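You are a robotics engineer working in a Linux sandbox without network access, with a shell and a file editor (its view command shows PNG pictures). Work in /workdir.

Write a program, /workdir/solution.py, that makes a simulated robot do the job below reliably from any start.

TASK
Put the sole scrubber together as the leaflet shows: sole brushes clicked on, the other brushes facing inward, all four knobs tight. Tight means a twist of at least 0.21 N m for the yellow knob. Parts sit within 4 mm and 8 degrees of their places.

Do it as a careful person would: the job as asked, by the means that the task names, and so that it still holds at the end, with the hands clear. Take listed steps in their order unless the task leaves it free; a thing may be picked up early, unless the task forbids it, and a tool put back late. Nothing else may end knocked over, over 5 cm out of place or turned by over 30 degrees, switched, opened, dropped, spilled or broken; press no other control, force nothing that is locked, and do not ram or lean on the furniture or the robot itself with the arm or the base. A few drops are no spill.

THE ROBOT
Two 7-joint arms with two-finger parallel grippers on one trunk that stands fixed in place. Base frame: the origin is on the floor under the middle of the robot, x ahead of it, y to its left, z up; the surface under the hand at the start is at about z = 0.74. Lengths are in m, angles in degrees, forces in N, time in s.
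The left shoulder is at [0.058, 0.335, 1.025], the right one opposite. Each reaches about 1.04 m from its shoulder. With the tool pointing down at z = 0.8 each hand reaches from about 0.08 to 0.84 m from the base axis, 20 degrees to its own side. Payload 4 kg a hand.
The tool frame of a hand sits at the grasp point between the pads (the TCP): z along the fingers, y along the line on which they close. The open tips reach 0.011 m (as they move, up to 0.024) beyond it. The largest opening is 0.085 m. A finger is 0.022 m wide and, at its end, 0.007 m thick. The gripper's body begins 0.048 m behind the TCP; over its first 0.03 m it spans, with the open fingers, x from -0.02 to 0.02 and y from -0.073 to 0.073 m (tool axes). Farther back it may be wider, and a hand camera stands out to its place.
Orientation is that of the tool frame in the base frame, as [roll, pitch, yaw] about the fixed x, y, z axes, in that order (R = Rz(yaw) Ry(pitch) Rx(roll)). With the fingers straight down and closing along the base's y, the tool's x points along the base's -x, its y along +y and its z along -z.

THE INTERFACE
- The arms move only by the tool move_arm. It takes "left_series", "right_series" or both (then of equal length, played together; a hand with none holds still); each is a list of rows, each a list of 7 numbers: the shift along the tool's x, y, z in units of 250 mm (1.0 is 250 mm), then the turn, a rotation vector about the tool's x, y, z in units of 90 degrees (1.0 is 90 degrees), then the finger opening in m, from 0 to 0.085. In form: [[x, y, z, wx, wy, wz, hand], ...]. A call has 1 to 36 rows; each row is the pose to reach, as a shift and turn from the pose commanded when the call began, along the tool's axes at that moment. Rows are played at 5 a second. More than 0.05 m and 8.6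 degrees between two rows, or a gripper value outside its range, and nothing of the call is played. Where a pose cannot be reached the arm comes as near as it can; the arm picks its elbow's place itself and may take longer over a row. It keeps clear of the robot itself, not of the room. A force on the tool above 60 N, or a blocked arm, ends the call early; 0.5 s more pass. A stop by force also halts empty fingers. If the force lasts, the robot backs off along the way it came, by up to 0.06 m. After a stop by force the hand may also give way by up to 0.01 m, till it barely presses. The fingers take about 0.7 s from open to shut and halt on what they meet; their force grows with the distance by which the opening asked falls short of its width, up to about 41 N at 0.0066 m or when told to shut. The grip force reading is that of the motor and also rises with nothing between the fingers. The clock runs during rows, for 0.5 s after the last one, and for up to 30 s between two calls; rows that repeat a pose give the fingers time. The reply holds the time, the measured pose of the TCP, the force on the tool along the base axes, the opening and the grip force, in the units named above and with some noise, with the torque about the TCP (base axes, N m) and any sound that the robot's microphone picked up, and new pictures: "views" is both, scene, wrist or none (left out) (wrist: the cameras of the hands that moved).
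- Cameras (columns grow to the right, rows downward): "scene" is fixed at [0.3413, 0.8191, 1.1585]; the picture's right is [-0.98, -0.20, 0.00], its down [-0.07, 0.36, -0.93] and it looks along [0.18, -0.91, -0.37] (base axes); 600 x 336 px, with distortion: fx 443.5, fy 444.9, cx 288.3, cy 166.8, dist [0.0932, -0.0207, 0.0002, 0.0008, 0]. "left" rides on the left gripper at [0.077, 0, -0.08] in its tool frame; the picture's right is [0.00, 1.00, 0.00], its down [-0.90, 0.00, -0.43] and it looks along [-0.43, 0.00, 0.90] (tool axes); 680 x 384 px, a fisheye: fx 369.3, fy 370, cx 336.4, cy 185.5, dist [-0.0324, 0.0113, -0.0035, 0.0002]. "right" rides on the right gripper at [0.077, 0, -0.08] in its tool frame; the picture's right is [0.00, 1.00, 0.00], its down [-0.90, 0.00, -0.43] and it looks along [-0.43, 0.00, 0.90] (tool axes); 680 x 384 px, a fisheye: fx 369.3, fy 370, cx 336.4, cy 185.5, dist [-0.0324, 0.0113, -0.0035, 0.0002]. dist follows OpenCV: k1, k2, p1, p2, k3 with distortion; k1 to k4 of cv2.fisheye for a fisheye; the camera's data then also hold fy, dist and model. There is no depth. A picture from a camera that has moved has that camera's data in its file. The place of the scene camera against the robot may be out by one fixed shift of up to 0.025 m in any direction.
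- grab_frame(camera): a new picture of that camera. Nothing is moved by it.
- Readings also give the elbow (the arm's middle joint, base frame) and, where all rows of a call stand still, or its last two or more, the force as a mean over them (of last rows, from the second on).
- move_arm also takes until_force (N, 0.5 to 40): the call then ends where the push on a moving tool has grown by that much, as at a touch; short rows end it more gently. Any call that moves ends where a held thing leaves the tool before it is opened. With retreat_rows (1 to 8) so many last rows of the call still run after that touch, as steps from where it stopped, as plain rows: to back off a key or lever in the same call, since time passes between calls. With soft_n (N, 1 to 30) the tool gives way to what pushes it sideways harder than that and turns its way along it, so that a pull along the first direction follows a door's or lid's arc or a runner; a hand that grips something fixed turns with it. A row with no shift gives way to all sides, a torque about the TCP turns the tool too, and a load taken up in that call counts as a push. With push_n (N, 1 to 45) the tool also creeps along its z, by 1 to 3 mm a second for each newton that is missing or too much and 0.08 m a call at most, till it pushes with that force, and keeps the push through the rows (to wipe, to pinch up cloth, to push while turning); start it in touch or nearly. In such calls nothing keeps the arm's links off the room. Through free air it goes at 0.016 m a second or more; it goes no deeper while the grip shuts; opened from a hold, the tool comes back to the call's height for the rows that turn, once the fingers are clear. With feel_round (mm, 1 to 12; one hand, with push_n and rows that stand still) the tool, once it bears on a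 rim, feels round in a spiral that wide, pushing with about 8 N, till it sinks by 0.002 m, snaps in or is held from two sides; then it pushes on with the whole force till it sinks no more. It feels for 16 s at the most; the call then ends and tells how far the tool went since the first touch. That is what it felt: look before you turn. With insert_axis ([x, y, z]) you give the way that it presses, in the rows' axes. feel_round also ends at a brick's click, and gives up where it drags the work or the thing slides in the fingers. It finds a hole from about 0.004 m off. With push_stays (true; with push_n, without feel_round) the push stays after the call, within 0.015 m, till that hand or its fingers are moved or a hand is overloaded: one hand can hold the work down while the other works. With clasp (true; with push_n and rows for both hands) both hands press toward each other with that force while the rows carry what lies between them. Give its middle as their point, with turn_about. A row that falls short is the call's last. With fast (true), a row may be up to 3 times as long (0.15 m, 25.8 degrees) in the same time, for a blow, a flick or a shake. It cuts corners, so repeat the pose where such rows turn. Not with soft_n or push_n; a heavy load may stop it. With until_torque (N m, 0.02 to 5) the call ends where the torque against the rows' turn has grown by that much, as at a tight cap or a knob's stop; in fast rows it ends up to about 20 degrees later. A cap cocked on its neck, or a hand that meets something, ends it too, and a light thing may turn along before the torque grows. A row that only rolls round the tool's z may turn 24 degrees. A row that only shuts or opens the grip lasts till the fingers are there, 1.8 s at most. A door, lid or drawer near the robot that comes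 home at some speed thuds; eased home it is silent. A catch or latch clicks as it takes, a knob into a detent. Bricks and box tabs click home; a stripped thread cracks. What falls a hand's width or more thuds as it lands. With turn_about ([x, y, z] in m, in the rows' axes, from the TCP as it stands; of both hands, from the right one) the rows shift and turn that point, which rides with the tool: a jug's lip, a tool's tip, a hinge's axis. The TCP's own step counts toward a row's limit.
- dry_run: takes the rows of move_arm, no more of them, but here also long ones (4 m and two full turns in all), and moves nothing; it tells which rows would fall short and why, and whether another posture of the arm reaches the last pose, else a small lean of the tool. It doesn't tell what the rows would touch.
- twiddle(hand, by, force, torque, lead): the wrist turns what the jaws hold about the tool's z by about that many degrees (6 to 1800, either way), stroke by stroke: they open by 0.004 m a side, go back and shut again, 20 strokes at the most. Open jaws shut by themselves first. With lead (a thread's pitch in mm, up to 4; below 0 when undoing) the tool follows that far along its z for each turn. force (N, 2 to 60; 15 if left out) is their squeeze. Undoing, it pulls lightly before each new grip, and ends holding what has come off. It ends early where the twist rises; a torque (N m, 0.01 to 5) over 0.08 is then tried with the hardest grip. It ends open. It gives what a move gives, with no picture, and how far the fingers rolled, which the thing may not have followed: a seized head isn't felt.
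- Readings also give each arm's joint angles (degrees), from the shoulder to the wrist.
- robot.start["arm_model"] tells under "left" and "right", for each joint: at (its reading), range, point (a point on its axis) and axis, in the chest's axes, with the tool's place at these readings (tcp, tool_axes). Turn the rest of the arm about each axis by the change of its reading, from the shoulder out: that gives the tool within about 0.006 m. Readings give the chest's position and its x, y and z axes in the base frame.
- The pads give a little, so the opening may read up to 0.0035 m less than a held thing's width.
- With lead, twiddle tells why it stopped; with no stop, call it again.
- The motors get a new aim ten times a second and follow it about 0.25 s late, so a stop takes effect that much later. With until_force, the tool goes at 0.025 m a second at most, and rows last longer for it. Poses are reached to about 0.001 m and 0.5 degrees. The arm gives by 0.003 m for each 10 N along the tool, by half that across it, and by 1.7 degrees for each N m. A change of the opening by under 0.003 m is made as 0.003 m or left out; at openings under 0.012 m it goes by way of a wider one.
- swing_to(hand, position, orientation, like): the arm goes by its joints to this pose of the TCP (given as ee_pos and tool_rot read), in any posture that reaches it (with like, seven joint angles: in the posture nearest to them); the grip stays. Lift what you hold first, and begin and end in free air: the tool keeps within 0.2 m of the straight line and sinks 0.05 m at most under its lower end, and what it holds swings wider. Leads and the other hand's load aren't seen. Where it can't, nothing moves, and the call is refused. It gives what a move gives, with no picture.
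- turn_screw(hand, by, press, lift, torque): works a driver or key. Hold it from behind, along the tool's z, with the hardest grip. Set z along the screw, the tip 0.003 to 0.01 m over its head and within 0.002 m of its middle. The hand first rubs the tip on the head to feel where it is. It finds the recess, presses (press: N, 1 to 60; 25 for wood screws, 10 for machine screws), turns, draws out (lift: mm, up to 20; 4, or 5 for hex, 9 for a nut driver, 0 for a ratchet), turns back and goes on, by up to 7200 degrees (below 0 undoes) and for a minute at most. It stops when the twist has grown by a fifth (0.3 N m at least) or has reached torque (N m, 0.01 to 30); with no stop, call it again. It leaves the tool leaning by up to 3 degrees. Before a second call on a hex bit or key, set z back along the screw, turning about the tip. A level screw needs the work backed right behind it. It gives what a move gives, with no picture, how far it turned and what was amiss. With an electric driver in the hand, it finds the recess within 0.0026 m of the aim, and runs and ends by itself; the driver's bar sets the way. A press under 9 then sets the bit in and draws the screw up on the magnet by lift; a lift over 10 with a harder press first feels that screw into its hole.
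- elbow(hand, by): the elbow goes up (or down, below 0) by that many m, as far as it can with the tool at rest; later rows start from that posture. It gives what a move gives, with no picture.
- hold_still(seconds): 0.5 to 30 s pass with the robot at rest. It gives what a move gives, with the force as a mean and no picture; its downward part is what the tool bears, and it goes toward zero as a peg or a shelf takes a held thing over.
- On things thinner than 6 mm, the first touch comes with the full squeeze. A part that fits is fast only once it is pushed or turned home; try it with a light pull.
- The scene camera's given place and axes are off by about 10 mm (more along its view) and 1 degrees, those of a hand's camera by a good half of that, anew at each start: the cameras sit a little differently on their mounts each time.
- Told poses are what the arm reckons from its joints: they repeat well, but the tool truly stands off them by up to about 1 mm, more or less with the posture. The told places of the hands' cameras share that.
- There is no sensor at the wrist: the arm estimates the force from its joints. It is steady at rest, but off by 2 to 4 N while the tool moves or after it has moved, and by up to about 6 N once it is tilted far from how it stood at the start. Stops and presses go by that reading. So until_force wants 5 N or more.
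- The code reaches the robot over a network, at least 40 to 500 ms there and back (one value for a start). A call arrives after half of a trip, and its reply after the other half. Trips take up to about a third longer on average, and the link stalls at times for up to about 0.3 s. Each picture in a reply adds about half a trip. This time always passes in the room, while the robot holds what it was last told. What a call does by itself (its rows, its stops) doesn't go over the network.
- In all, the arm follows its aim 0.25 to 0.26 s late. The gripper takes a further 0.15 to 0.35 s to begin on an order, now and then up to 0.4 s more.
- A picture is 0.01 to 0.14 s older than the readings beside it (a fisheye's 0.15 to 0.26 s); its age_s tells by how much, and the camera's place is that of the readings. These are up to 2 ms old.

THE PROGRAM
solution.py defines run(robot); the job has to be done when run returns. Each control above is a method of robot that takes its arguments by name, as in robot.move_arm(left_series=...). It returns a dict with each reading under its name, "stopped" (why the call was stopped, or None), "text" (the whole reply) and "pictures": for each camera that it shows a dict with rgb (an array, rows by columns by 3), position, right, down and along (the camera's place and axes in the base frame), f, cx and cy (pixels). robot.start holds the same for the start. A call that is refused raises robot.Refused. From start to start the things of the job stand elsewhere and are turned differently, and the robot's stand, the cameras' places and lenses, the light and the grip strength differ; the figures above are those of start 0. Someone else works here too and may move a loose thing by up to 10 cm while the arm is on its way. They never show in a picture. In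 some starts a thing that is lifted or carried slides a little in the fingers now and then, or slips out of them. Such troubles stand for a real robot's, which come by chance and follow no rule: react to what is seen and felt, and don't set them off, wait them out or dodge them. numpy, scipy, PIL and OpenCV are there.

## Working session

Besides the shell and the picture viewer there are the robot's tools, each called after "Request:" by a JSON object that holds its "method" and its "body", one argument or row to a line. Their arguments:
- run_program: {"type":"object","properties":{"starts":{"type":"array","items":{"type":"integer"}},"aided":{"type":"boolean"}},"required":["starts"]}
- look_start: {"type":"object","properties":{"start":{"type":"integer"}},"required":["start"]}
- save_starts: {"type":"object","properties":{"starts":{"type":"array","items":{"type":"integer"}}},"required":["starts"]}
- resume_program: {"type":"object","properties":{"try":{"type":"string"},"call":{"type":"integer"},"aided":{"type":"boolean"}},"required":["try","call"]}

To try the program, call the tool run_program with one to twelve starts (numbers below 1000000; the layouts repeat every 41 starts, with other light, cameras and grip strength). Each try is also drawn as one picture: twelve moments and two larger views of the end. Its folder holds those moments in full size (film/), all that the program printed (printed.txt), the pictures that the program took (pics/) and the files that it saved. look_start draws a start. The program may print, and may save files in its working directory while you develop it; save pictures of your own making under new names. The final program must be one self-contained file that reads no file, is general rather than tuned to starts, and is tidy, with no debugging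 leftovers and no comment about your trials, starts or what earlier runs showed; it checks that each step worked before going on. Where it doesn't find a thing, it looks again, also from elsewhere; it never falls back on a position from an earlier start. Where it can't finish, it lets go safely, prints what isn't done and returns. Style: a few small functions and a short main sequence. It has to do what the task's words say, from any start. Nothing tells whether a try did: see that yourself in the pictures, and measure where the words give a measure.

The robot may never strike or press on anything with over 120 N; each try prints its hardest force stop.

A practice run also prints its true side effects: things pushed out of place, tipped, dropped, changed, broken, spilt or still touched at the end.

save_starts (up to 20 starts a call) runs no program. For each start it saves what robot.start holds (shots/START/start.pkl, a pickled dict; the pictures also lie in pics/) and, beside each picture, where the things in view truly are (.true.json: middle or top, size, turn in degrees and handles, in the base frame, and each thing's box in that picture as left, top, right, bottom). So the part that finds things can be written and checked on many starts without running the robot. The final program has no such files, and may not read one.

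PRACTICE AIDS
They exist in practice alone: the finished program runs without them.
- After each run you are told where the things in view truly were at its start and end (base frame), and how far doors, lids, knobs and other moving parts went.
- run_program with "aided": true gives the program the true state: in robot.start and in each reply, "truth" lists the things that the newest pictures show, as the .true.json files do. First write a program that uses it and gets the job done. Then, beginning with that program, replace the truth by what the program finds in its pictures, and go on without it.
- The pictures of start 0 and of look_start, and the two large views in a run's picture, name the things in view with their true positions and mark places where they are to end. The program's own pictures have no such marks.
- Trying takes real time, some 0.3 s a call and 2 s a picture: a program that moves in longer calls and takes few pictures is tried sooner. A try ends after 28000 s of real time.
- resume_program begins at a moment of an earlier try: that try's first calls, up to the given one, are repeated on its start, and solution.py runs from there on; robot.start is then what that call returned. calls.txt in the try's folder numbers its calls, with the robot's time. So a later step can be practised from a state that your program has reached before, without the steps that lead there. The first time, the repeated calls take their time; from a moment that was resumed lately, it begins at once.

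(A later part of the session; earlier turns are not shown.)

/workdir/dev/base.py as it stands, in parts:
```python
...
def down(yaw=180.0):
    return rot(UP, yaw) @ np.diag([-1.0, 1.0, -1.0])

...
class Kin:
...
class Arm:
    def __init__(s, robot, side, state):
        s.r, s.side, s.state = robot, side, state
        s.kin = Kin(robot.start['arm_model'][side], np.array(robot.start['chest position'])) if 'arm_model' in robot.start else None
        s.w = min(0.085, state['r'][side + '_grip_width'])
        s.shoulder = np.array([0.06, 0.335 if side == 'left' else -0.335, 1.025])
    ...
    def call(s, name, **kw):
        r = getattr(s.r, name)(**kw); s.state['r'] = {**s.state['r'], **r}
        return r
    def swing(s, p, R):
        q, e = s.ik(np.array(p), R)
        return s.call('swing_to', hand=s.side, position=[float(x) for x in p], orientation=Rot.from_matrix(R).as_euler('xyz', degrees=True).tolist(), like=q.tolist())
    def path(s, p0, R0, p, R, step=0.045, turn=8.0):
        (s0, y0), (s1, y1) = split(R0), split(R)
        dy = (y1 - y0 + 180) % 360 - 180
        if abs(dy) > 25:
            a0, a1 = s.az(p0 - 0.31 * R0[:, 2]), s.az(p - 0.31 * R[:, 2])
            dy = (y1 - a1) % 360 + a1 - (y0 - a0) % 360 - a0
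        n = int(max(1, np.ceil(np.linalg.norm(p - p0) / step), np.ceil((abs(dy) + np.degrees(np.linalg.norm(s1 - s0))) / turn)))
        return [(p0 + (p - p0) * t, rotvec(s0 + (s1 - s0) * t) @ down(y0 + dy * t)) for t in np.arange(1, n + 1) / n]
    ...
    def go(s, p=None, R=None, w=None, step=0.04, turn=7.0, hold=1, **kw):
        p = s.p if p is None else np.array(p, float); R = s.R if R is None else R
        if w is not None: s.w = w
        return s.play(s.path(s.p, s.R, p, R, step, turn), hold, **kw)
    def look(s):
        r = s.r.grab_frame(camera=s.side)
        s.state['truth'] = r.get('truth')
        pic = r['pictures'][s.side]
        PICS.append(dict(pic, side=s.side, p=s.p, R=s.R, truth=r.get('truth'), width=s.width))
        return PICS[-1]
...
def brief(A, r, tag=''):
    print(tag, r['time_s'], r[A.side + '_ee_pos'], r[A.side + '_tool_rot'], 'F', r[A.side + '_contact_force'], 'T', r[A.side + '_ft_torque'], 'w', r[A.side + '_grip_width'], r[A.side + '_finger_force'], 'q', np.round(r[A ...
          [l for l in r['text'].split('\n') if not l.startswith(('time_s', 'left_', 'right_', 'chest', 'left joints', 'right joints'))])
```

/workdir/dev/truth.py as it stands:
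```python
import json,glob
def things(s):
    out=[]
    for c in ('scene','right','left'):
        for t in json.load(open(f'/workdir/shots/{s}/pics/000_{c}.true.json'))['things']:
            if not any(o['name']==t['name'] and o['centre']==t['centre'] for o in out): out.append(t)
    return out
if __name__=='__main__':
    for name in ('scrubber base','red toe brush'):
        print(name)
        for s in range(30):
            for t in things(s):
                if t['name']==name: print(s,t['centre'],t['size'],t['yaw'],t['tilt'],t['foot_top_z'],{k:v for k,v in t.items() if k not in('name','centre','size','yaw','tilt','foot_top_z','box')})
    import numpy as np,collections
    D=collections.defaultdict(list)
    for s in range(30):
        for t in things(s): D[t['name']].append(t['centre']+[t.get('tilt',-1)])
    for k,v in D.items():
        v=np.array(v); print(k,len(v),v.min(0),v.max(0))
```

View /workdir/dev/b.png

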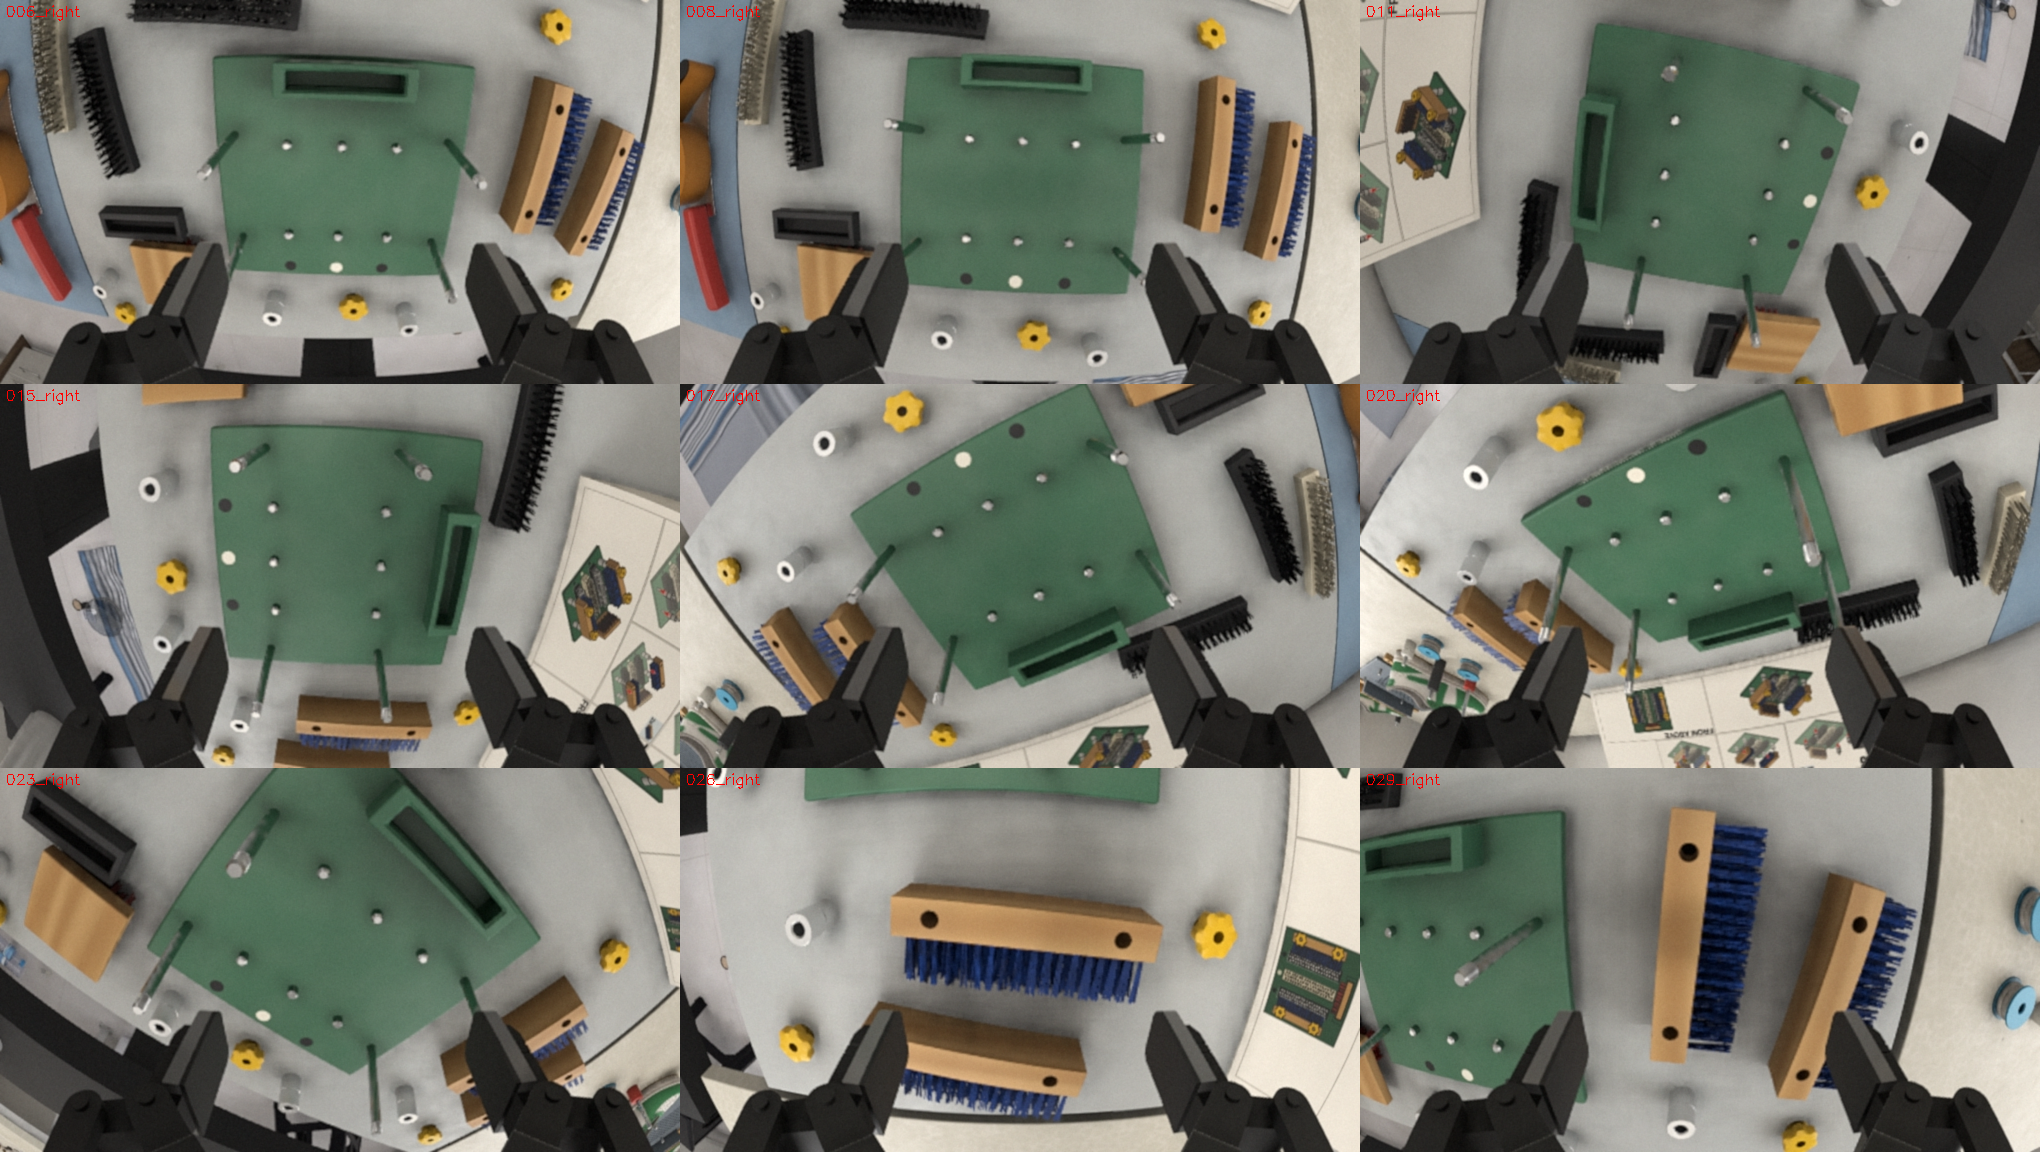

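View /workdir/dev/a.png

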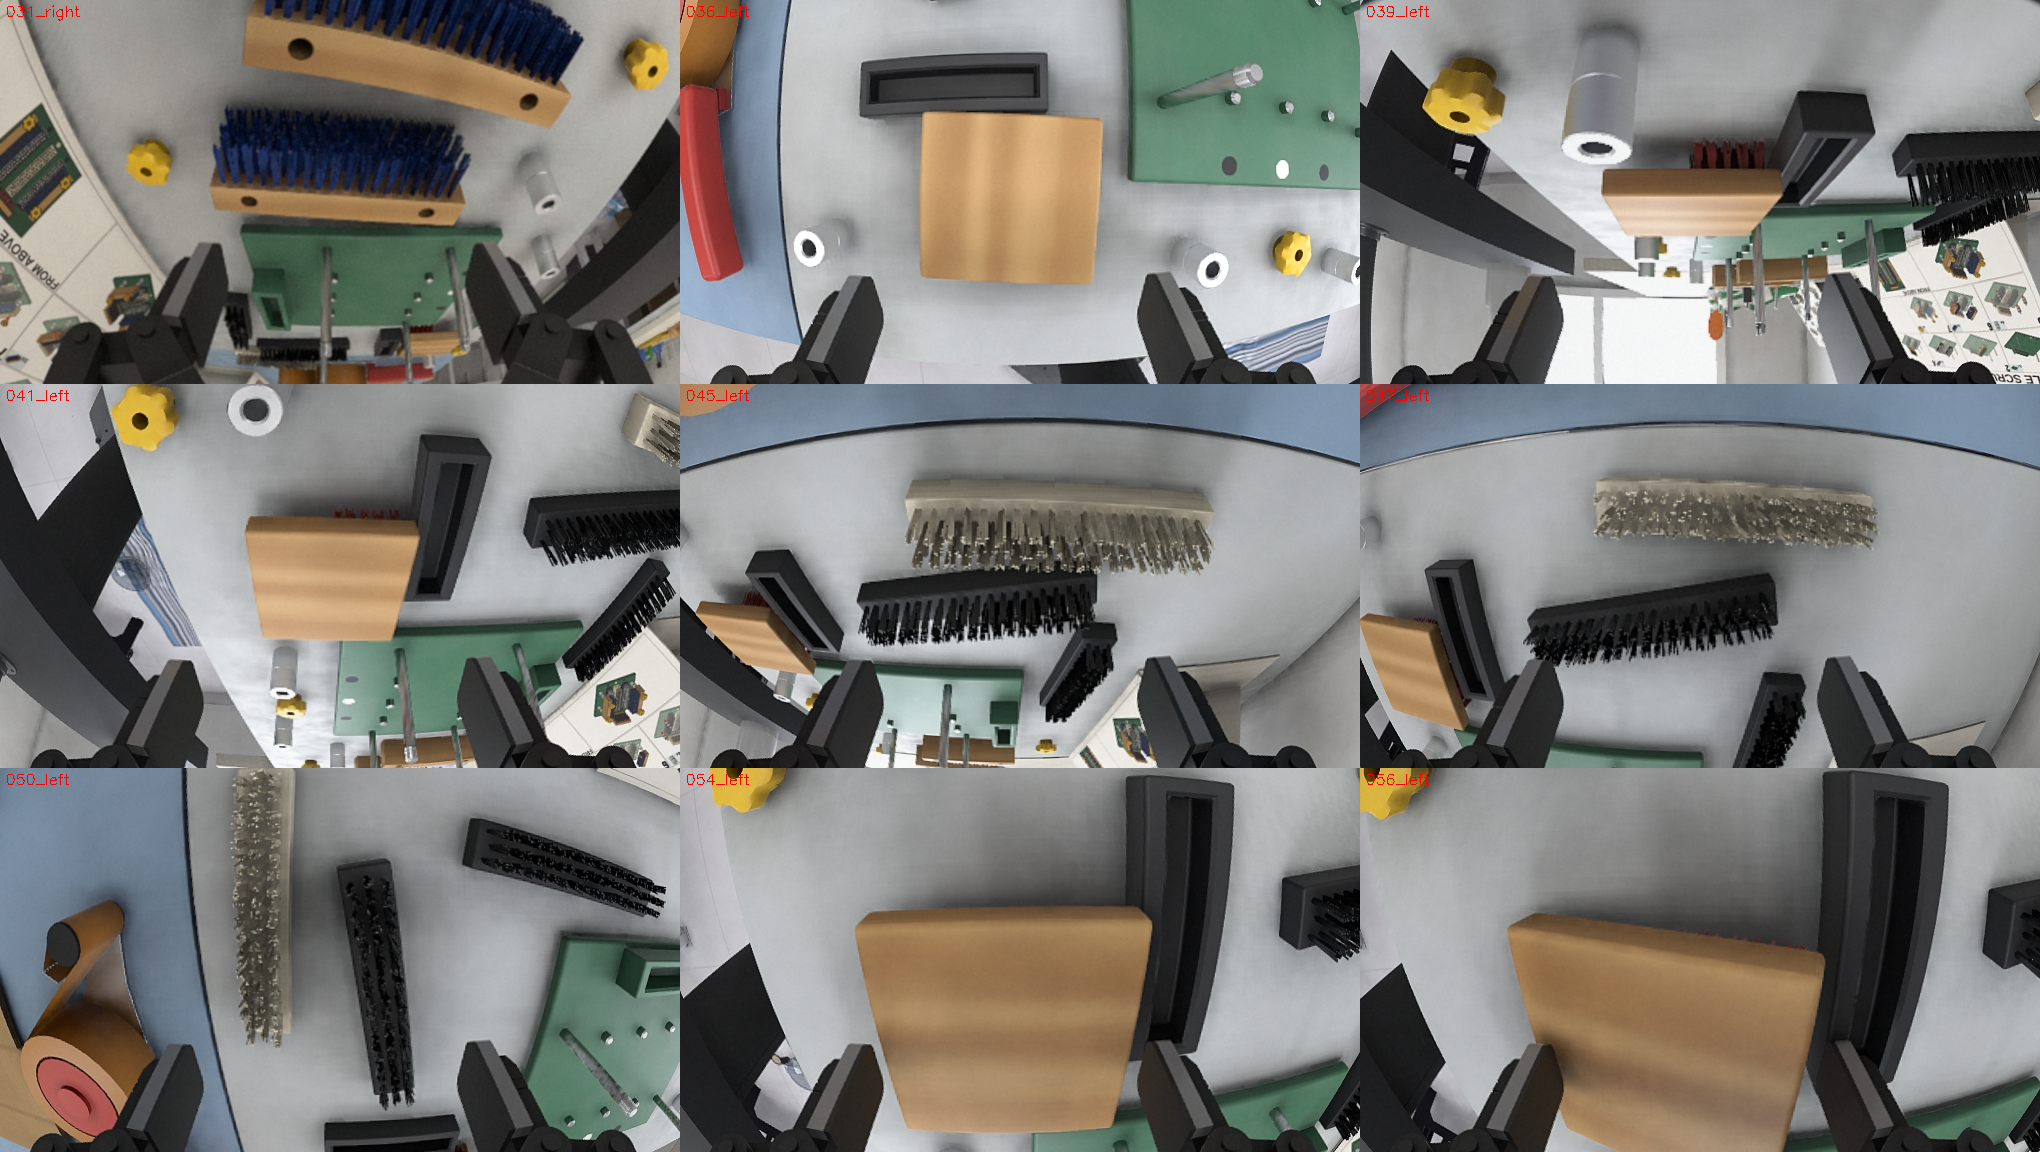

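```bash
cd /workdir && cat > dev/cam.py <<'EOF'
import numpy as np, cv2
def rotvec(v): return cv2.Rodrigues(np.asarray(v, float))[0]
class View:
    def __init__(s, pic, off=np.zeros(6)):
        s.pic = pic; s.rgb = pic['rgb']; s.set(off)
    def set(s, off):
        p = s.pic
        A = np.array([p['right'], p['down'], p['along']], float).T
        U, _, V = np.linalg.svd(A); A = U @ V
        s.c = np.array(p['position']) + A @ off[:3]; s.A = A @ rotvec(off[3:])
        return s
    def px(s, P):
        X = (np.asarray(P, float) - s.c) @ s.A; p = s.pic; k = p['dist']
        r = np.hypot(X[..., 0], X[..., 1]) + 1e-12; t = np.arctan2(r, X[..., 2]); t2 = t * t
        g = t * (1 + t2 * (k[0] + t2 * (k[1] + t2 * (k[2] + t2 * k[3])))) / r
        return np.stack([p['cx'] + p['f'] * g * X[..., 0], p['cy'] + p['fy'] * g * X[..., 1]], -1)
    def ray(s, uv):
        p = s.pic; k = p['dist']; uv = np.asarray(uv, float)
        x, y = (uv[..., 0] - p['cx']) / p['f'], (uv[..., 1] - p['cy']) / p['fy']
        d = np.hypot(x, y) + 1e-12; t = d.copy()
        for _ in range(6):
            t2 = t * t; t = d / (1 + t2 * (k[0] + t2 * (k[1] + t2 * (k[2] + t2 * k[3]))))
        return np.stack([np.sin(t) * x / d, np.sin(t) * y / d, np.cos(t)], -1) @ s.A.T
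    def hit(s, uv, z):
        d = s.ray(uv)
        return s.c + d * ((z - s.c[2]) / d[..., 2:3])
EOF
cat > dev/ba.py <<'EOF'
import sys; sys.path.insert(0,'dev')
from cam import *
import pickle
from scipy.optimize import least_squares
P=pickle.load(open('runs/006_start0/pics.pkl','rb'))
# manual picks in montage coords (index: name: (u,v))
M={0:dict(w=(336,267),d1=(290,265),d2=(381,268),h1=(558,110),h2=(528,214),k=(353,307),s=(272,318),p1=(204,176),p2=(483,185),a1=(286,145),a2=(342,147),a3=(397,149),b1=(289,234),b2=(338,236),b3=(387,237),c1=(214,58),c2=(475,67)),
1:dict(w=(335,282),d1=(286,279),d2=(384,283),h1=(546,99),h2=(533,209),k=(353,337),s=(261,340),p1=(209,125),p2=(480,137),a1=(289,138),a2=(342,141),a3=(395,144),b1=(286,239),b2=(338,241),b3=(389,243),c1=(228,57),c2=(463,70),c3=(447,293)),
2:dict(w=(449,201),d1=(433,244),d2=(466,152),k=(512,192),s2=(559,142),p2=(309,73),p4=(487,118),a3=(314,120),a2=(304,174),a1=(295,222),b3=(424,144),b2=(408,195),b1=(393,240)),
3:dict(w=(228,174),d1=(225,122),d2=(232,221),k=(169,195),s=(149,105),p3=(235,82),p1=(424,88),b1=(273,123),b2=(274,177),b3=(275,225),a1=(386,128),a2=(381,182),a3=(376,230),h2=(316,344),h1=(412,349)),
4:dict(w=(283,76),d1=(336,46),d2=(233,105),k=(222,27),s2=(143,59),p3=(441,73),p1=(493,217),p4=(173,214),p2=(258,316),b1=(361,94),b2=(308,121),b3=(257,148),a1=(408,188),a2=(359,211),a3=(312,232),c3=(171,131)),
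5:dict(w=(276,91),d1=(337,63),d2=(224,117),k=(198,47),s2=(116,93),b1=(364,111),b2=(305,134),b3=(255,156),c3=(162,136)),
6:dict(w=(263,248),d1=(216,218),d2=(305,274),k=(246,288),p1=(236,102),p3=(141,237),a1=(323,105),a2=(377,149),a3=(422,189),b1=(242,191),b2=(292,225),b3=(337,254),h1=(566,255),h2=(462,305)),
7:dict(h2=(249,151),h1=(443,172)),8:dict(h1=(328,84),h2=(310,265),p2=(106,208)),9:dict(h1=(249,201),h2=(426,213))}
def refine(rgb,uv,dark,r):
    g=rgb.astype(float).mean(2); uv=np.array(uv,float)
    for _ in range(3):
        x,y=np.round(uv).astype(int); w=g[y-r:y+r+1,x-r:x+r+1]*(-1 if dark else 1)
        Y,X=np.mgrid[-r:r+1,-r:r+1]; inn=np.hypot(X,Y)<=r
        bg=np.median(w[(np.hypot(X,Y)>r-1.5)&inn]); pk=w[np.hypot(X,Y)<3].mean()
        m=np.clip(((w-bg)/(pk-bg)-0.3)/0.4,0,1)*inn
        uv=np.array([x+(m*X).sum()/m.sum(),y+(m*Y).sum()/m.sum()])
    return uv
obs=[]
for i,d in M.items():
    for n,uv in d.items():
        w=0.3
        if n=='w': uv=refine(P[i]['rgb'],uv,False,12);w=1
        elif n[0]=='d': uv=refine(P[i]['rgb'],uv,True,12);w=1
        elif n[0]=='h': uv=refine(P[i]['rgb'],uv,True,13 if i>6 else 7);w=1
        elif n[0] in 'ks': uv=refine(P[i]['rgb'],uv,True,8);w=.7
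        obs.append((i,n,np.array(uv,float),w))
names=sorted({o[1] for o in obs}); V=[View(p) for p in P]
X0=np.array([[V[i].hit(uv,0.84 if n[0]=='p' else 0.76) for i,m,uv,w in obs if m==n][0] for n in names])
def res(x):
    for v in V: v.set(x[:6])
    X=x[6:].reshape(-1,3)
    return np.concatenate([(V[i].px(X[names.index(n)])-uv)*w for i,n,uv,w in obs])
r=least_squares(res,np.r_[np.zeros(6),X0.ravel()],loss='soft_l1',f_scale=0.5,x_scale=0.001)
print(r.x[:3]*1000,np.degrees(r.x[3:6]),np.sqrt((r.fun**2).mean()))
cov=np.linalg.inv(r.jac.T@r.jac); print(np.sqrt(np.diag(cov))[:6]*1000*0.4)
a=np.radians(-92);B=np.array([[np.cos(a),-np.sin(a),0],[np.sin(a),np.cos(a),0],[0,0,1]])
for n,X in zip(names,r.x[6:].reshape(-1,3)): print(n,X.round(4),((X-[.565,0,.74])@B*1000).round(1))
np.save('dev/off_r0.npy',r.x[:6])
EOF
python3 dev/ba.py
```

```text
[-4.27964272  3.41199587 -7.41117329] [-0.13930475  0.11497872 -0.32338953] 1.4044633804119773
[0.30041472 0.50554642 0.76877353 1.42436077 1.02605788 1.00917305]
a1 [0.6005 0.0463 0.7612] [-47.5  33.9  21.2]
a2 [ 0.5989 -0.0008  0.7608] [-0.4 33.9 20.8]
a3 [ 0.5972 -0.0479  0.7612] [46.7 33.9 21.2]
b1 [0.5103 0.0495 0.7599] [-47.6 -56.4  19.9]
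b2 [0.5086 0.0024 0.7599] [ -0.4 -56.5  19.9]
b3 [ 0.5069 -0.0447  0.7602] [ 46.7 -56.5  20.2]
c1 [0.6785 0.1064 0.7574] [-110.3  109.7   17.4]
c2 [ 0.6711 -0.1158  0.7531] [112.1 110.1  13.1]
c3 [ 0.453  -0.1076  0.7507] [ 111.5 -108.2   10.7]
d1 [0.4692 0.0512 0.7551] [-47.8 -97.5  15.1]
d2 [ 0.4657 -0.0429  0.7552] [ 46.4 -97.7  15.2]
h1 [ 0.6453 -0.1918  0.7817] [188.9  86.9  41.7]
h2 [ 0.542  -0.1806  0.7822] [181.3 -16.7  42.2]
k [ 0.4083 -0.0152  0.7599] [  20.6 -156.    19.9]
p1 [0.6079 0.0927 0.8418] [-94.1  39.6 101.8]
p2 [ 0.6022 -0.0959  0.8417] [ 94.6  40.5 101.7]
p3 [0.5046 0.0967 0.8406] [-94.5 -63.7 100.6]
p4 [ 0.498  -0.0909  0.8432] [ 93.2 -63.8 103.2]
s [0.4132 0.073  0.7784] [ -67.7 -154.2   38.4]
s2 [ 0.3928 -0.0765  0.7789] [  82.5 -169.5   38.9]
w [0.4673 0.0042 0.7557] [ -0.8 -97.8  15.7]
```

```bash
cd /workdir
python3 - <<'EOF'
import sys; sys.path.insert(0,'dev')
from truth import things
import cv2,numpy as np
# top-down maps of all layouts
def draw(s):
    im=np.full((330,500,3),230,np.uint8)
    f=lambda x,y:(int(250-y*500),int(320-(x-0.3)*500))
    col={'scrubber base':(60,130,60),'red toe brush':(0,0,220),'blue side brush':(200,60,0),'spacer sleeve':(120,120,120),'black sole brush':(0,0,0),'cream sole brush':(120,180,200),'yellow knob':(0,200,230)}
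    for t in things(s):
        if 'size' not in t or 'yaw' not in t: continue
        a=np.radians(t['yaw']); sx,sy,sz=t['size']
        if t['name']=='red toe brush' and t['tilt']>30: sy=sz
        c=t['centre']; pts=[f(c[0]+np.cos(a)*i*sx/2-np.sin(a)*j*sy/2,c[1]+np.sin(a)*i*sx/2+np.cos(a)*j*sy/2) for i,j in((1,1),(1,-1),(-1,-1),(-1,1))]
        cv2.fillPoly(im,[np.array(pts)],col.get(t['name'],(200,150,200)))
    for y in (0.335,-0.335): cv2.circle(im,f(0.06,y),int(0.715*500),(255,0,255),1)
    cv2.putText(im,str(s),(5,20),0,0.7,(0,0,255),2); cv2.rectangle(im,(0,0),(499,329),(0,0,0))
    return cv2.resize(im,None,fx=0.8,fy=0.8,interpolation=cv2.INTER_AREA)
cv2.imwrite('dev/a.png',np.vstack([np.hstack([draw(r*5+c) for c in range(5)]) for r in range(6)]))
for t in things(21): print(t['name'],t['centre'],t['yaw'])
EOF
```

```text
scrubber base [0.578, -0.07, 0.792] -90.0
red toe brush [0.504, 0.165, 0.786] -90.0
blue side brush [0.561, -0.296, 0.76] -155.0
blue side brush [0.784, -0.333, 0.76] 98.0
spacer sleeve [0.568, 0.141, 0.759] -27.0
spacer sleeve [0.411, 0.024, 0.759] -71.0
spacer sleeve [0.407, -0.259, 0.759] -143.0
spacer sleeve [0.747, -0.113, 0.759] -112.0
black sole brush [0.614, 0.073, 0.758] 90.0
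cream sole brush [0.648, 0.224, 0.758] -88.0
black sole brush [0.699, 0.149, 0.758] -110.0
yellow knob [0.384, 0.083, 0.75] -152.0
yellow knob [0.45, 0.164, 0.75] -46.0
yellow knob [0.745, -0.197, 0.75] -93.0
yellow knob [0.397, -0.189, 0.75] -77.0
red tape gun [0.547, 0.374, 0.769] 10.0
```

View /workdir/dev/a.png

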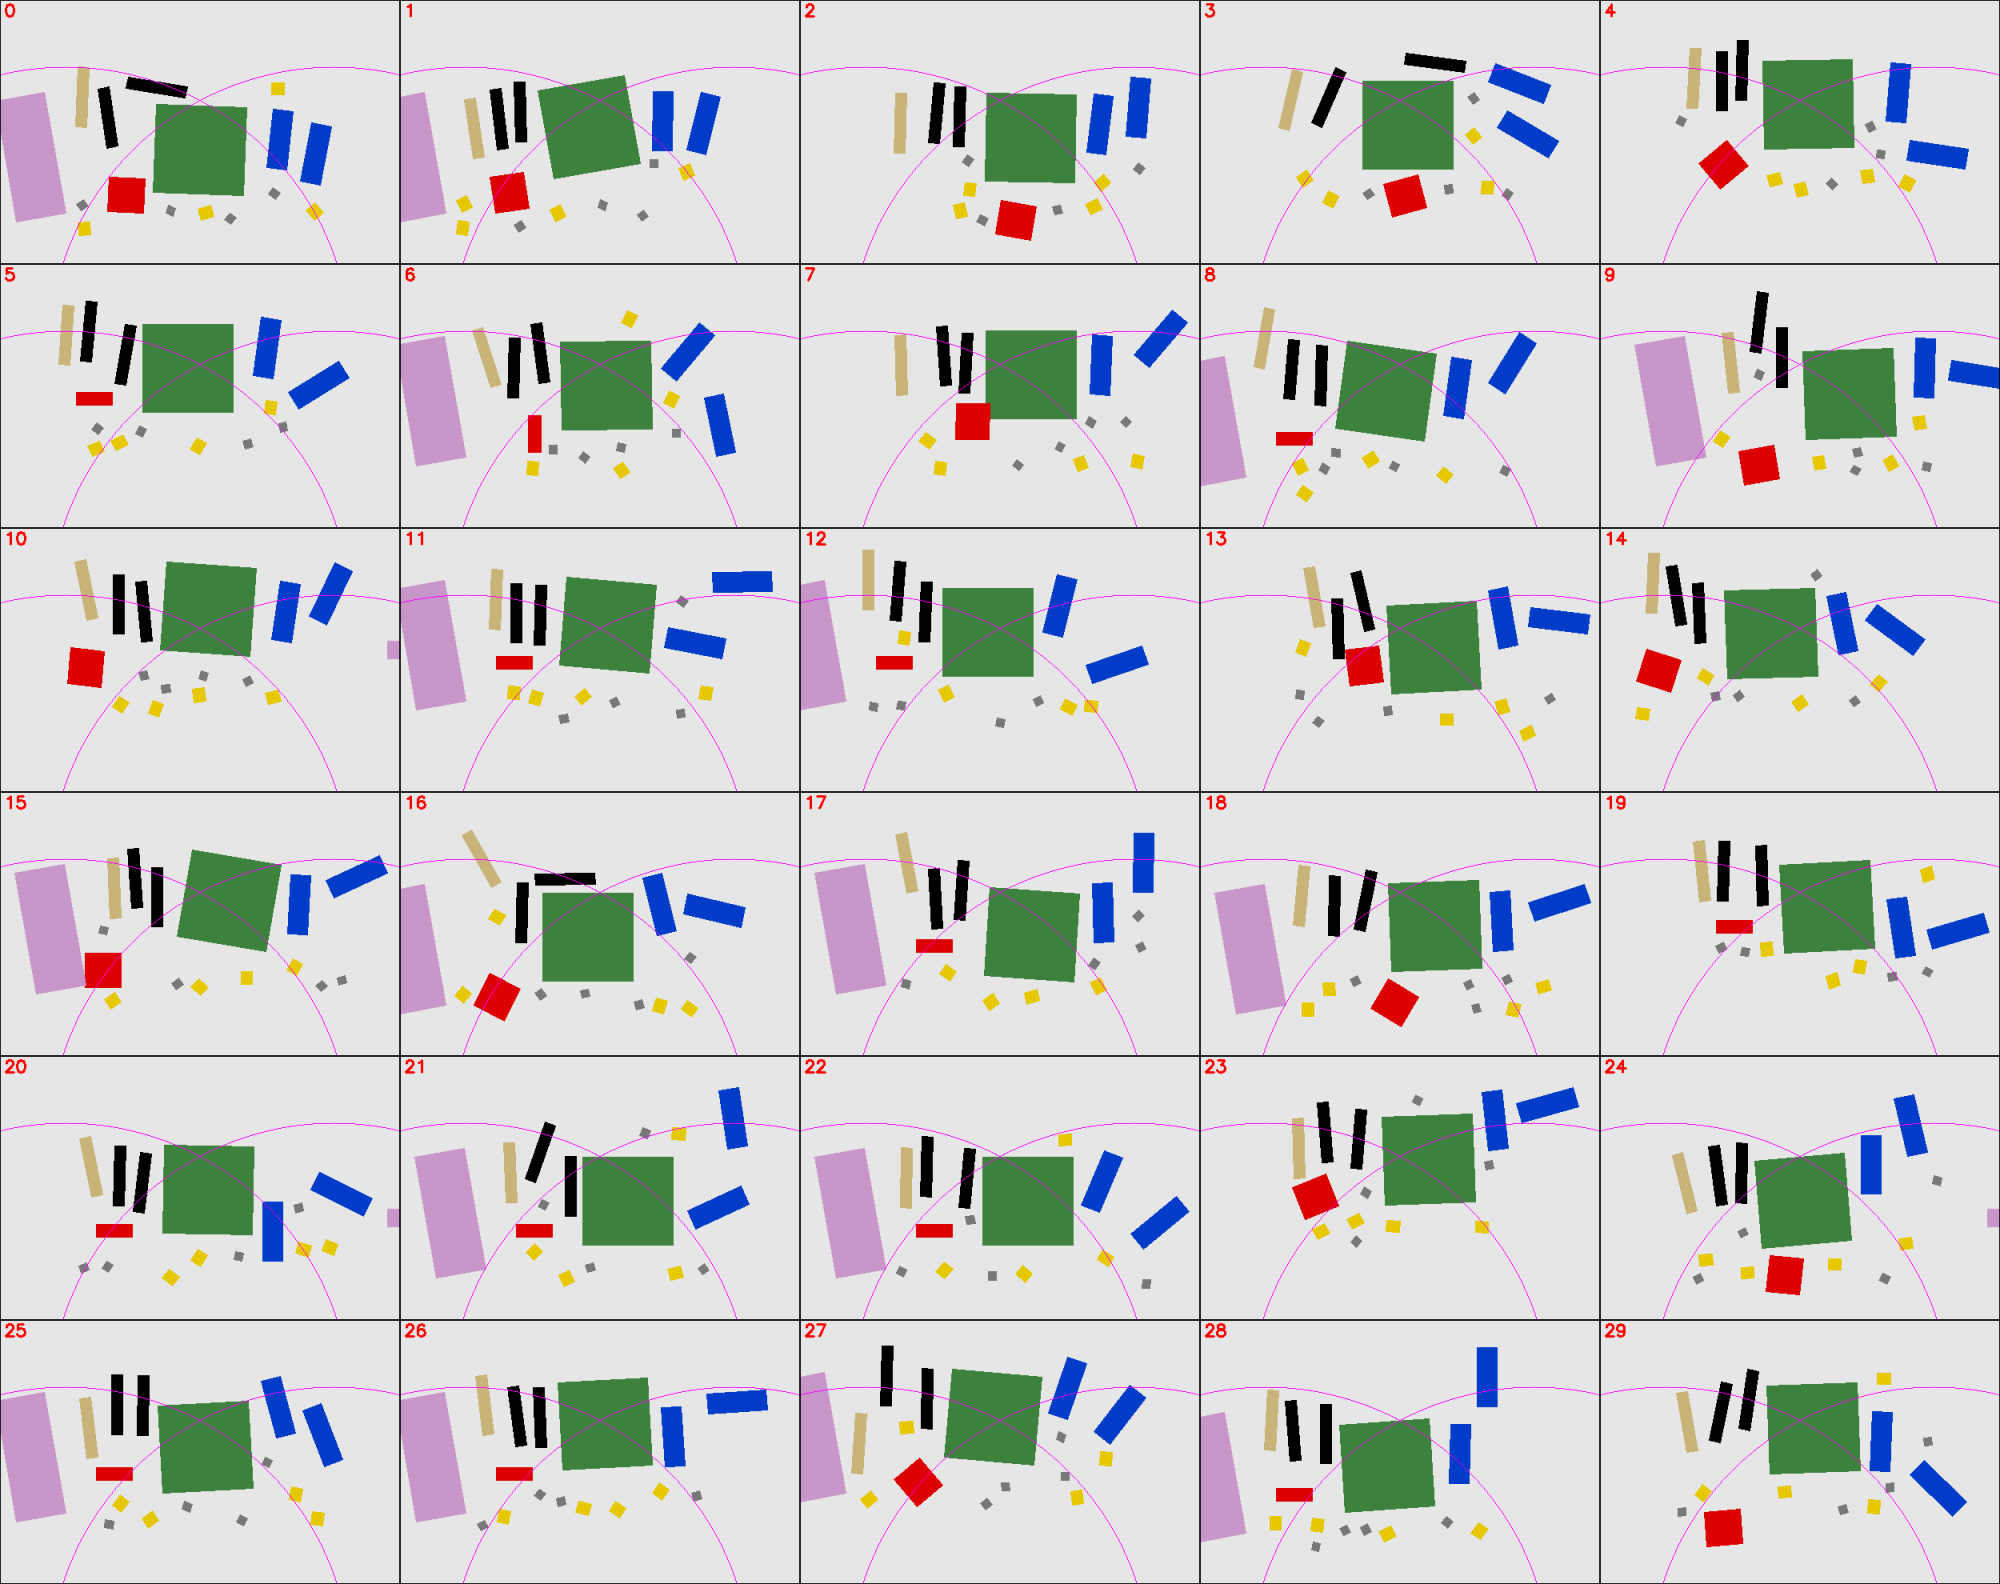

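```bash
cd /workdir && python3 - <<'EOF'
import pickle,re
s=pickle.load(open('shots/0/start.pkl','rb'))
t=open('dev/base.py').read()
t=t.replace("s.kin = Kin(robot.start['arm_model'][side], np.array(robot.start['chest position'])) if 'arm_model' in robot.start else None","s.kin = Kin(MODEL[side], np.array([0, 0, 1.025]))")
t+="MODEL = %r\n"%s['arm_model']
t+='''
def reach(w):
    return 0.024 - 0.057 * (1 - np.sqrt(1 - ((w / 2 - 0.0055) / 0.057) ** 2))
def truth(st, name, near):
    T = [t for t in st['truth'] if t['name'] == name]
    return min(T, key=lambda t: np.linalg.norm(np.array(t['centre'][:2]) - near[:2]))
def tell(A, *names):
    A.look()
    for t in A.state['truth']:
        if any(n in t['name'] for n in names): print('   truth', t['name'], t['centre'], t['yaw'], t.get('tilt'), t['foot_top_z'])
def setup(robot):
    st = {'r': robot.start, 'truth': robot.start.get('truth')}
    return st, Arm(robot, 'left', st), Arm(robot, 'right', st)
def still(A, n=3, **kw):
    r = A.call('move_arm', **{A.side + '_series': [[0, 0, 0, 0, 0, 0, A.w]] * n}, **kw)
    return r
def grip(A, w, n=1):
    A.w = w
    return still(A, n)
'''
open('dev/base.py','w').write(t)
EOF
cat dev/base.py > solution.py; cat >> solution.py <<'EOF'

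def run(robot):
    st, L, R = setup(robot)
    L.swing([0.5, 0.25, 1.0], down(180)); R.swing([0.35, -0.45, 1.05], down(180))
    B = np.array([0.578, -0.07, 0.74])
    for (x, y, yaw), row, err, mode in (((0.648, 0.224, 182), 0, (0, 0), 0), ((0.699, 0.149, 160), -0.047, (0.002, 0.001), 1), ((0.614, 0.073, 180), 0.047, (-0.002, -0.0025), 1)):
        L.go([x, y, 0.88], down(yaw), 0.05); L.go([x, y, 0.8], down(yaw))
        brief(L, L.go([x, y, 0.7665], down(yaw), step=0.015, hold=2), 'down')
        brief(L, grip(L, 0.0), 'grip')
        L.go([x, y, 0.9], down(yaw))
        t = B + [-0.012 + err[0], row + err[1], 0]
        L.go([t[0], t[1], 0.9], down(180)); tell(L, 'sole', 'base')
        L.go([t[0], t[1], 0.80], down(180))
        brief(L, L.go([t[0], t[1], 0.792], down(180), hold=2), 'over')
        if mode == 0:
            brief(L, L.go([t[0], t[1], 0.775], down(180), step=0.002, until_force=6), 'touch')
            for f in (10, 15, 20, 25, 30):
                brief(L, still(L, 8, push_n=f), 'push %d' % f)
        else:
            brief(L, L.go([t[0], t[1], 0.775], down(180), step=0.002, until_force=6), 'touch')
            brief(L, still(L, 8, push_n=30, feel_round=5), 'feel')
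        brief(L, grip(L, 0.04), 'open')
        L.go([t[0], t[1], 0.88], down(180)); tell(L, 'sole', 'base')
EOF
```

```text
(no output)
```

Request:
{"method": "run_program", "body": {
  "starts": [21],
  "aided": true
}}

```text
start 21: the program ran to its end; ended at 102 s after 48 calls; force stops 2, the hardest at 78 N; side effects: none; picture: runs/007_start21/film.png
truly, at the start (base frame, m): scrubber base middle [0.578, -0.07, 0.792], turned -90.0 degrees; red toe brush middle [0.504, 0.165, 0.786], turned -90.0 degrees; blue side brush middle [0.561, -0.296, 0.76], turned -155.0 degrees; blue side brush middle [0.784, -0.333, 0.76], turned 98.0 degrees; spacer sleeve middle [0.568, 0.141, 0.759], turned -27.0 degrees; spacer sleeve middle [0.411, 0.024, 0.759], turned -71.0 degrees; spacer sleeve middle [0.407, -0.259, 0.759], turned -143.0 degrees; spacer sleeve middle [0.747, -0.113, 0.759], turned -112.0 degrees; black sole brush middle [0.614, 0.073, 0.758], turned 90.0 degrees; cream sole brush middle [0.648, 0.224, 0.758], turned -88.0 degrees; black sole brush middle [0.699, 0.149, 0.758], turned -110.0 degrees; yellow knob middle [0.384, 0.083, 0.75], turned -152.0 degrees; yellow knob middle [0.45, 0.164, 0.75], turned -46.0 degrees; yellow knob middle [0.745, -0.197, 0.75], turned -93.0 degrees; yellow knob middle [0.397, -0.189, 0.75], turned -77.0 degrees; red tape gun middle [0.547, 0.374, 0.769], turned 10.0 degrees
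truly, at the end (base frame, m): scrubber base middle [0.578, -0.07, 0.792], turned -90.0 degrees; red toe brush middle [0.504, 0.165, 0.786], turned -90.0 degrees; blue side brush middle [0.561, -0.296, 0.76], turned -155.0 degrees; blue side brush middle [0.784, -0.333, 0.76], turned 98.0 degrees; spacer sleeve middle [0.568, 0.141, 0.759], turned -27.0 degrees; spacer sleeve middle [0.411, 0.024, 0.759], turned -71.0 degrees; spacer sleeve middle [0.407, -0.259, 0.759], turned -143.0 degrees; spacer sleeve middle [0.747, -0.113, 0.759], turned -112.0 degrees; black sole brush middle [0.614, 0.073, 0.758], turned 90.0 degrees; cream sole brush middle [0.566, -0.07, 0.773], turned -90.0 degrees; black sole brush middle [0.566, -0.117, 0.772], turned -90.0 degrees; yellow knob middle [0.384, 0.083, 0.75], turned -152.0 degrees; yellow knob middle [0.45, 0.164, 0.75], turned -46.0 degrees; yellow knob middle [0.745, -0.197, 0.75], turned -93.0 degrees; yellow knob middle [0.397, -0.189, 0.75], turned -77.0 degrees; sole scrubber leaflet middle [0.898, 0.034, 0.873], turned -89.0 degrees
truth black sole brush [0.614, 0.073, 0.758] 90.0 0 [0.74, 0.776]
   truth cream sole brush [0.566, -0.07, 0.772] -90.0 0 [0.754, 0.79]
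   truth black sole brush [0.566, -0.117, 0.772] -90.0 0 [0.754, 0.79]
   truth sole scrubber leaflet [0.898, 0.034, 0.873] -89.0 0 [0.74, 1.005]
down 72.2 [0.6176, 0.0709, 0.8198] [175.0, -2.7, -1.6] F [0.1, -1.2, 1.0] T [0.19, 0.06, -0.25] w 0.0504 0.0 q [22, 50, -2, 71, -2, 54, -20] stopped in row 5 (left hand): the force on the tool passed its limit at 78 N (the readings are from after the stop); the commanded pose is now the measured one ['stops so far: 2, the hardest at 78 N', 'stopped in row 5 (left hand): the force on the tool passed its limit at 78 N (the readings are from after the stop); the commanded pose is now the measured one']
grip 73.6 [0.6175, 0.0719, 0.8186] [176.1, -2.3, -1.5] F [-1.7, -0.2, 0.8] T [-0.02, -0.11, 0.05] w 0.0 32.0 q [22, 51, -2, 70, -2, 55, -21] None ['stops so far: 2, the hardest at 78 N']
   truth scrubber base [0.578, -0.07, 0.792] -90.0 0 [0.74, 0.844]
   truth black sole brush [0.614, 0.073, 0.758] 90.0 0 [0.74, 0.776]
   truth cream sole brush [0.566, -0.07, 0.772] -90.0 0 [0.754, 0.79]
   truth black sole brush [0.566, -0.117, 0.772] -90.0 0 [0.754, 0.79]
   truth sole scrubber leaflet [0.898, 0.034, 0.873] -89.0 0 [0.74, 1.005]
over 79.3 [0.564, -0.0257, 0.7921] [-180.0, -0.1, 0.1] F [0.4, 1.0, 1.1] T [-0.19, -0.01, -0.08] w 0.0 32.1 q [35, 56, 1, 65, 0, 59, -35] None ['stops so far: 2, the hardest at 78 N']
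touch 81.9 [0.5641, -0.0254, 0.7778] [-180.0, -0.1, 0.1] F [-1.6, 1.4, 6.5] T [0.1, 0.15, 0.04] w 0.0 30.1 q [35, 57, 1, 66, 0, 58, -35] None ['stops so far: 2, the hardest at 78 N']
feel 98.8 [0.5609, -0.0315, 0.7779] [179.7, -0.4, -0.1] F [3.5, 0.1, 8.8] T [0.13, -0.08, -0.19] w 0.0 30.3 q [36, 56, 1, 66, -1, 57, -35] None ['the left tool went since the first touch: [-0.0031, -0.006, 0.0]', 'stops so far: 2, the hardest at 78 N']
open 100.6 [0.5606, -0.0252, 0.7775] [-180.0, -0.1, 0.0] F [-1.9, 7.0, 3.0] T [0.03, 0.07, -0.18] w 0.0392 0.0 q [36, 56, 1, 67, 0, 57, -35] None ['heard: pop', 'stops so far: 2, the hardest at 78 N']
   truth scrubber base [0.578, -0.07, 0.792] -90.0 0 [0.74, 0.844]
   truth black sole brush [0.614, 0.073, 0.758] 90.0 0 [0.74, 0.776]
   truth cream sole brush [0.566, -0.07, 0.773] -90.0 0 [0.755, 0.791]
   truth black sole brush [0.566, -0.117, 0.772] -90.0 0 [0.754, 0.79]
   truth sole scrubber leaflet [0.898, 0.034, 0.873] -89.0 0 [0.74, 1.005]
```

```bash
cd /workdir && grep -v "truth" runs/007_start21/printed.txt | head -18 | cut -c1-420
```

```text
down 20.1 [0.6484, 0.2245, 0.7663] [-179.9, 0.0, 2.1] F [0.3, 0.9, 1.1] T [-0.1, -0.02, -0.3] w 0.0504 0.1 q [10, 55, 1, 72, -1, 53, -12] None []
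grip 21.7 [0.6482, 0.2245, 0.7662] [-179.9, 0.0, 2.1] F [-0.1, 0.2, 0.1] T [-0.03, -0.06, -0.11] w 0.0279 39.3 q [10, 55, 1, 72, -1, 53, -12] None []
over 28.6 [0.5665, -0.0695, 0.7923] [-179.8, 0.5, 0.0] F [1.0, 0.8, 0.3] T [0.09, 0.23, -0.08] w 0.0279 39.8 q [38, 60, 1, 56, -1, 65, -38] None []
touch 31.1 [0.5661, -0.0702, 0.7816] [179.9, -0.1, 0.0] F [0.0, 0.6, 1.2] T [-0.03, 0.13, 0.02] w 0.0279 40.0 q [39, 60, 1, 57, -1, 63, -38] stopped in row 9 (left hand): the force on the tool changed by as much as was asked; the commanded pose now lies on the row's line, as far along as the tool got ["stopped in row 9 (left hand): the force on the tool changed by as much as was asked; the commanded pose now lies on 
push 10 33.4 [0.5663, -0.0704, 0.7815] [179.8, -0.2, 0.0] F [-2.8, 2.9, 9.6] T [0.03, 0.19, 0.03] w 0.0279 39.9 q [39, 60, 1, 57, -1, 63, -38] None []
push 15 35.6 [0.5663, -0.0704, 0.7814] [179.8, -0.2, 0.0] F [-4.3, 4.4, 14.0] T [0.05, 0.25, 0.01] w 0.0279 39.1 q [39, 60, 1, 57, -1, 63, -38] None []
push 20 37.8 [0.5657, -0.0701, 0.7803] [180.0, -0.1, 0.0] F [-6.9, 5.7, 19.1] T [0.35, 0.19, -0.12] w 0.0279 39.7 q [39, 60, 1, 57, -1, 63, -38] None ['heard: snap']
push 25 40.0 [0.5656, -0.0701, 0.7803] [180.0, -0.1, 0.0] F [-7.7, 6.6, 24.3] T [0.41, 0.27, -0.12] w 0.0279 39.4 q [39, 60, 1, 57, -1, 63, -38] None []
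push 30 42.3 [0.5656, -0.0701, 0.7803] [180.0, -0.2, 0.0] F [-9.4, 7.9, 28.7] T [0.42, 0.29, -0.12] w 0.0279 39.5 q [39, 60, 1, 57, -1, 63, -38] None []
open 43.9 [0.5656, -0.07, 0.7802] [180.0, -0.2, 0.0] F [0.4, 0.0, 1.0] T [0.1, -0.01, -0.11] w 0.0405 0.0 q [39, 60, 1, 57, -1, 62, -38] None []
down 50.8 [0.6995, 0.1492, 0.7667] [-179.9, 0.0, -20.1] F [0.8, 1.1, 1.2] T [-0.28, 0.26, -0.15] w 0.0504 0.1 q [15, 64, -3, 50, 3, 65, 3] None []
grip 52.3 [0.6995, 0.1485, 0.7674] [179.9, -0.3, -20.2] F [0.9, 0.4, 4.0] T [0.15, 0.53, -0.19] w 0.0279 40.3 q [14, 64, -3, 51, 3, 65, 3] None []
over 59.5 [0.5676, -0.1157, 0.7919] [-179.8, 0.1, 0.3] F [0.0, 0.9, 0.9] T [-0.13, 0.09, -0.12] w 0.0279 40.6 q [42, 64, 1, 45, -1, 71, -41] None []
touch 61.3 [0.5675, -0.1172, 0.7877] [-179.9, -0.1, 0.1] F [-0.1, -0.1, 1.0] T [0.08, 0.22, -0.19] w 0.0279 39.7 q [42, 65, 1, 45, -1, 70, -41] stopped in row 6 (left hand): the force on the tool changed by as much as was asked; the commanded pose now lies on the row's line, as far along as the tool got ["stopped in row 6 (left hand): the force on the tool changed by as much as was asked; the commanded pose now lies 
feel 64.7 [0.5665, -0.117, 0.7816] [179.8, 0.0, 0.1] F [0.3, -1.3, 1.9] T [-0.03, -0.07, 0.02] w 0.0279 40.0 q [42, 65, 1, 46, -1, 69, -41] stopped in row 8 (left hand): it sank and bears again, or is held from two sides; the commanded pose is now the measured one ['the left tool went since the first touch: [-0.0007, 0.0001, -0.006]', 'heard: snap', 'stopped in row 8 (left hand): it sank and bears again, or is held f
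open 65.9 [0.5668, -0.1177, 0.7814] [179.7, 0.0, 0.1] F [0.4, -2.5, 1.7] T [0.05, 0.14, 0.01] w 0.04 0.0 q [42, 65, 1, 46, -1, 69, -41] None []
down 72.2 [0.6176, 0.0709, 0.8198] [175.0, -2.7, -1.6] F [0.1, -1.2, 1.0] T [0.19, 0.06, -0.25] w 0.0504 0.0 q [22, 50, -2, 71, -2, 54, -20] stopped in row 5 (left hand): the force on the tool passed its limit at 78 N (the readings are from after the stop); the commanded pose is now the measured one ['stops so far: 2, the hardest at 78 N', 'stopped in row 5 (left hand): the force on the tool passed its limit at 78 N 
grip 73.6 [0.6175, 0.0719, 0.8186] [176.1, -2.3, -1.5] F [-1.7, -0.2, 0.8] T [-0.02, -0.11, 0.05] w 0.0 32.0 q [22, 51, -2, 70, -2, 55, -21] None ['stops so far: 2, the hardest at 78 N']
```

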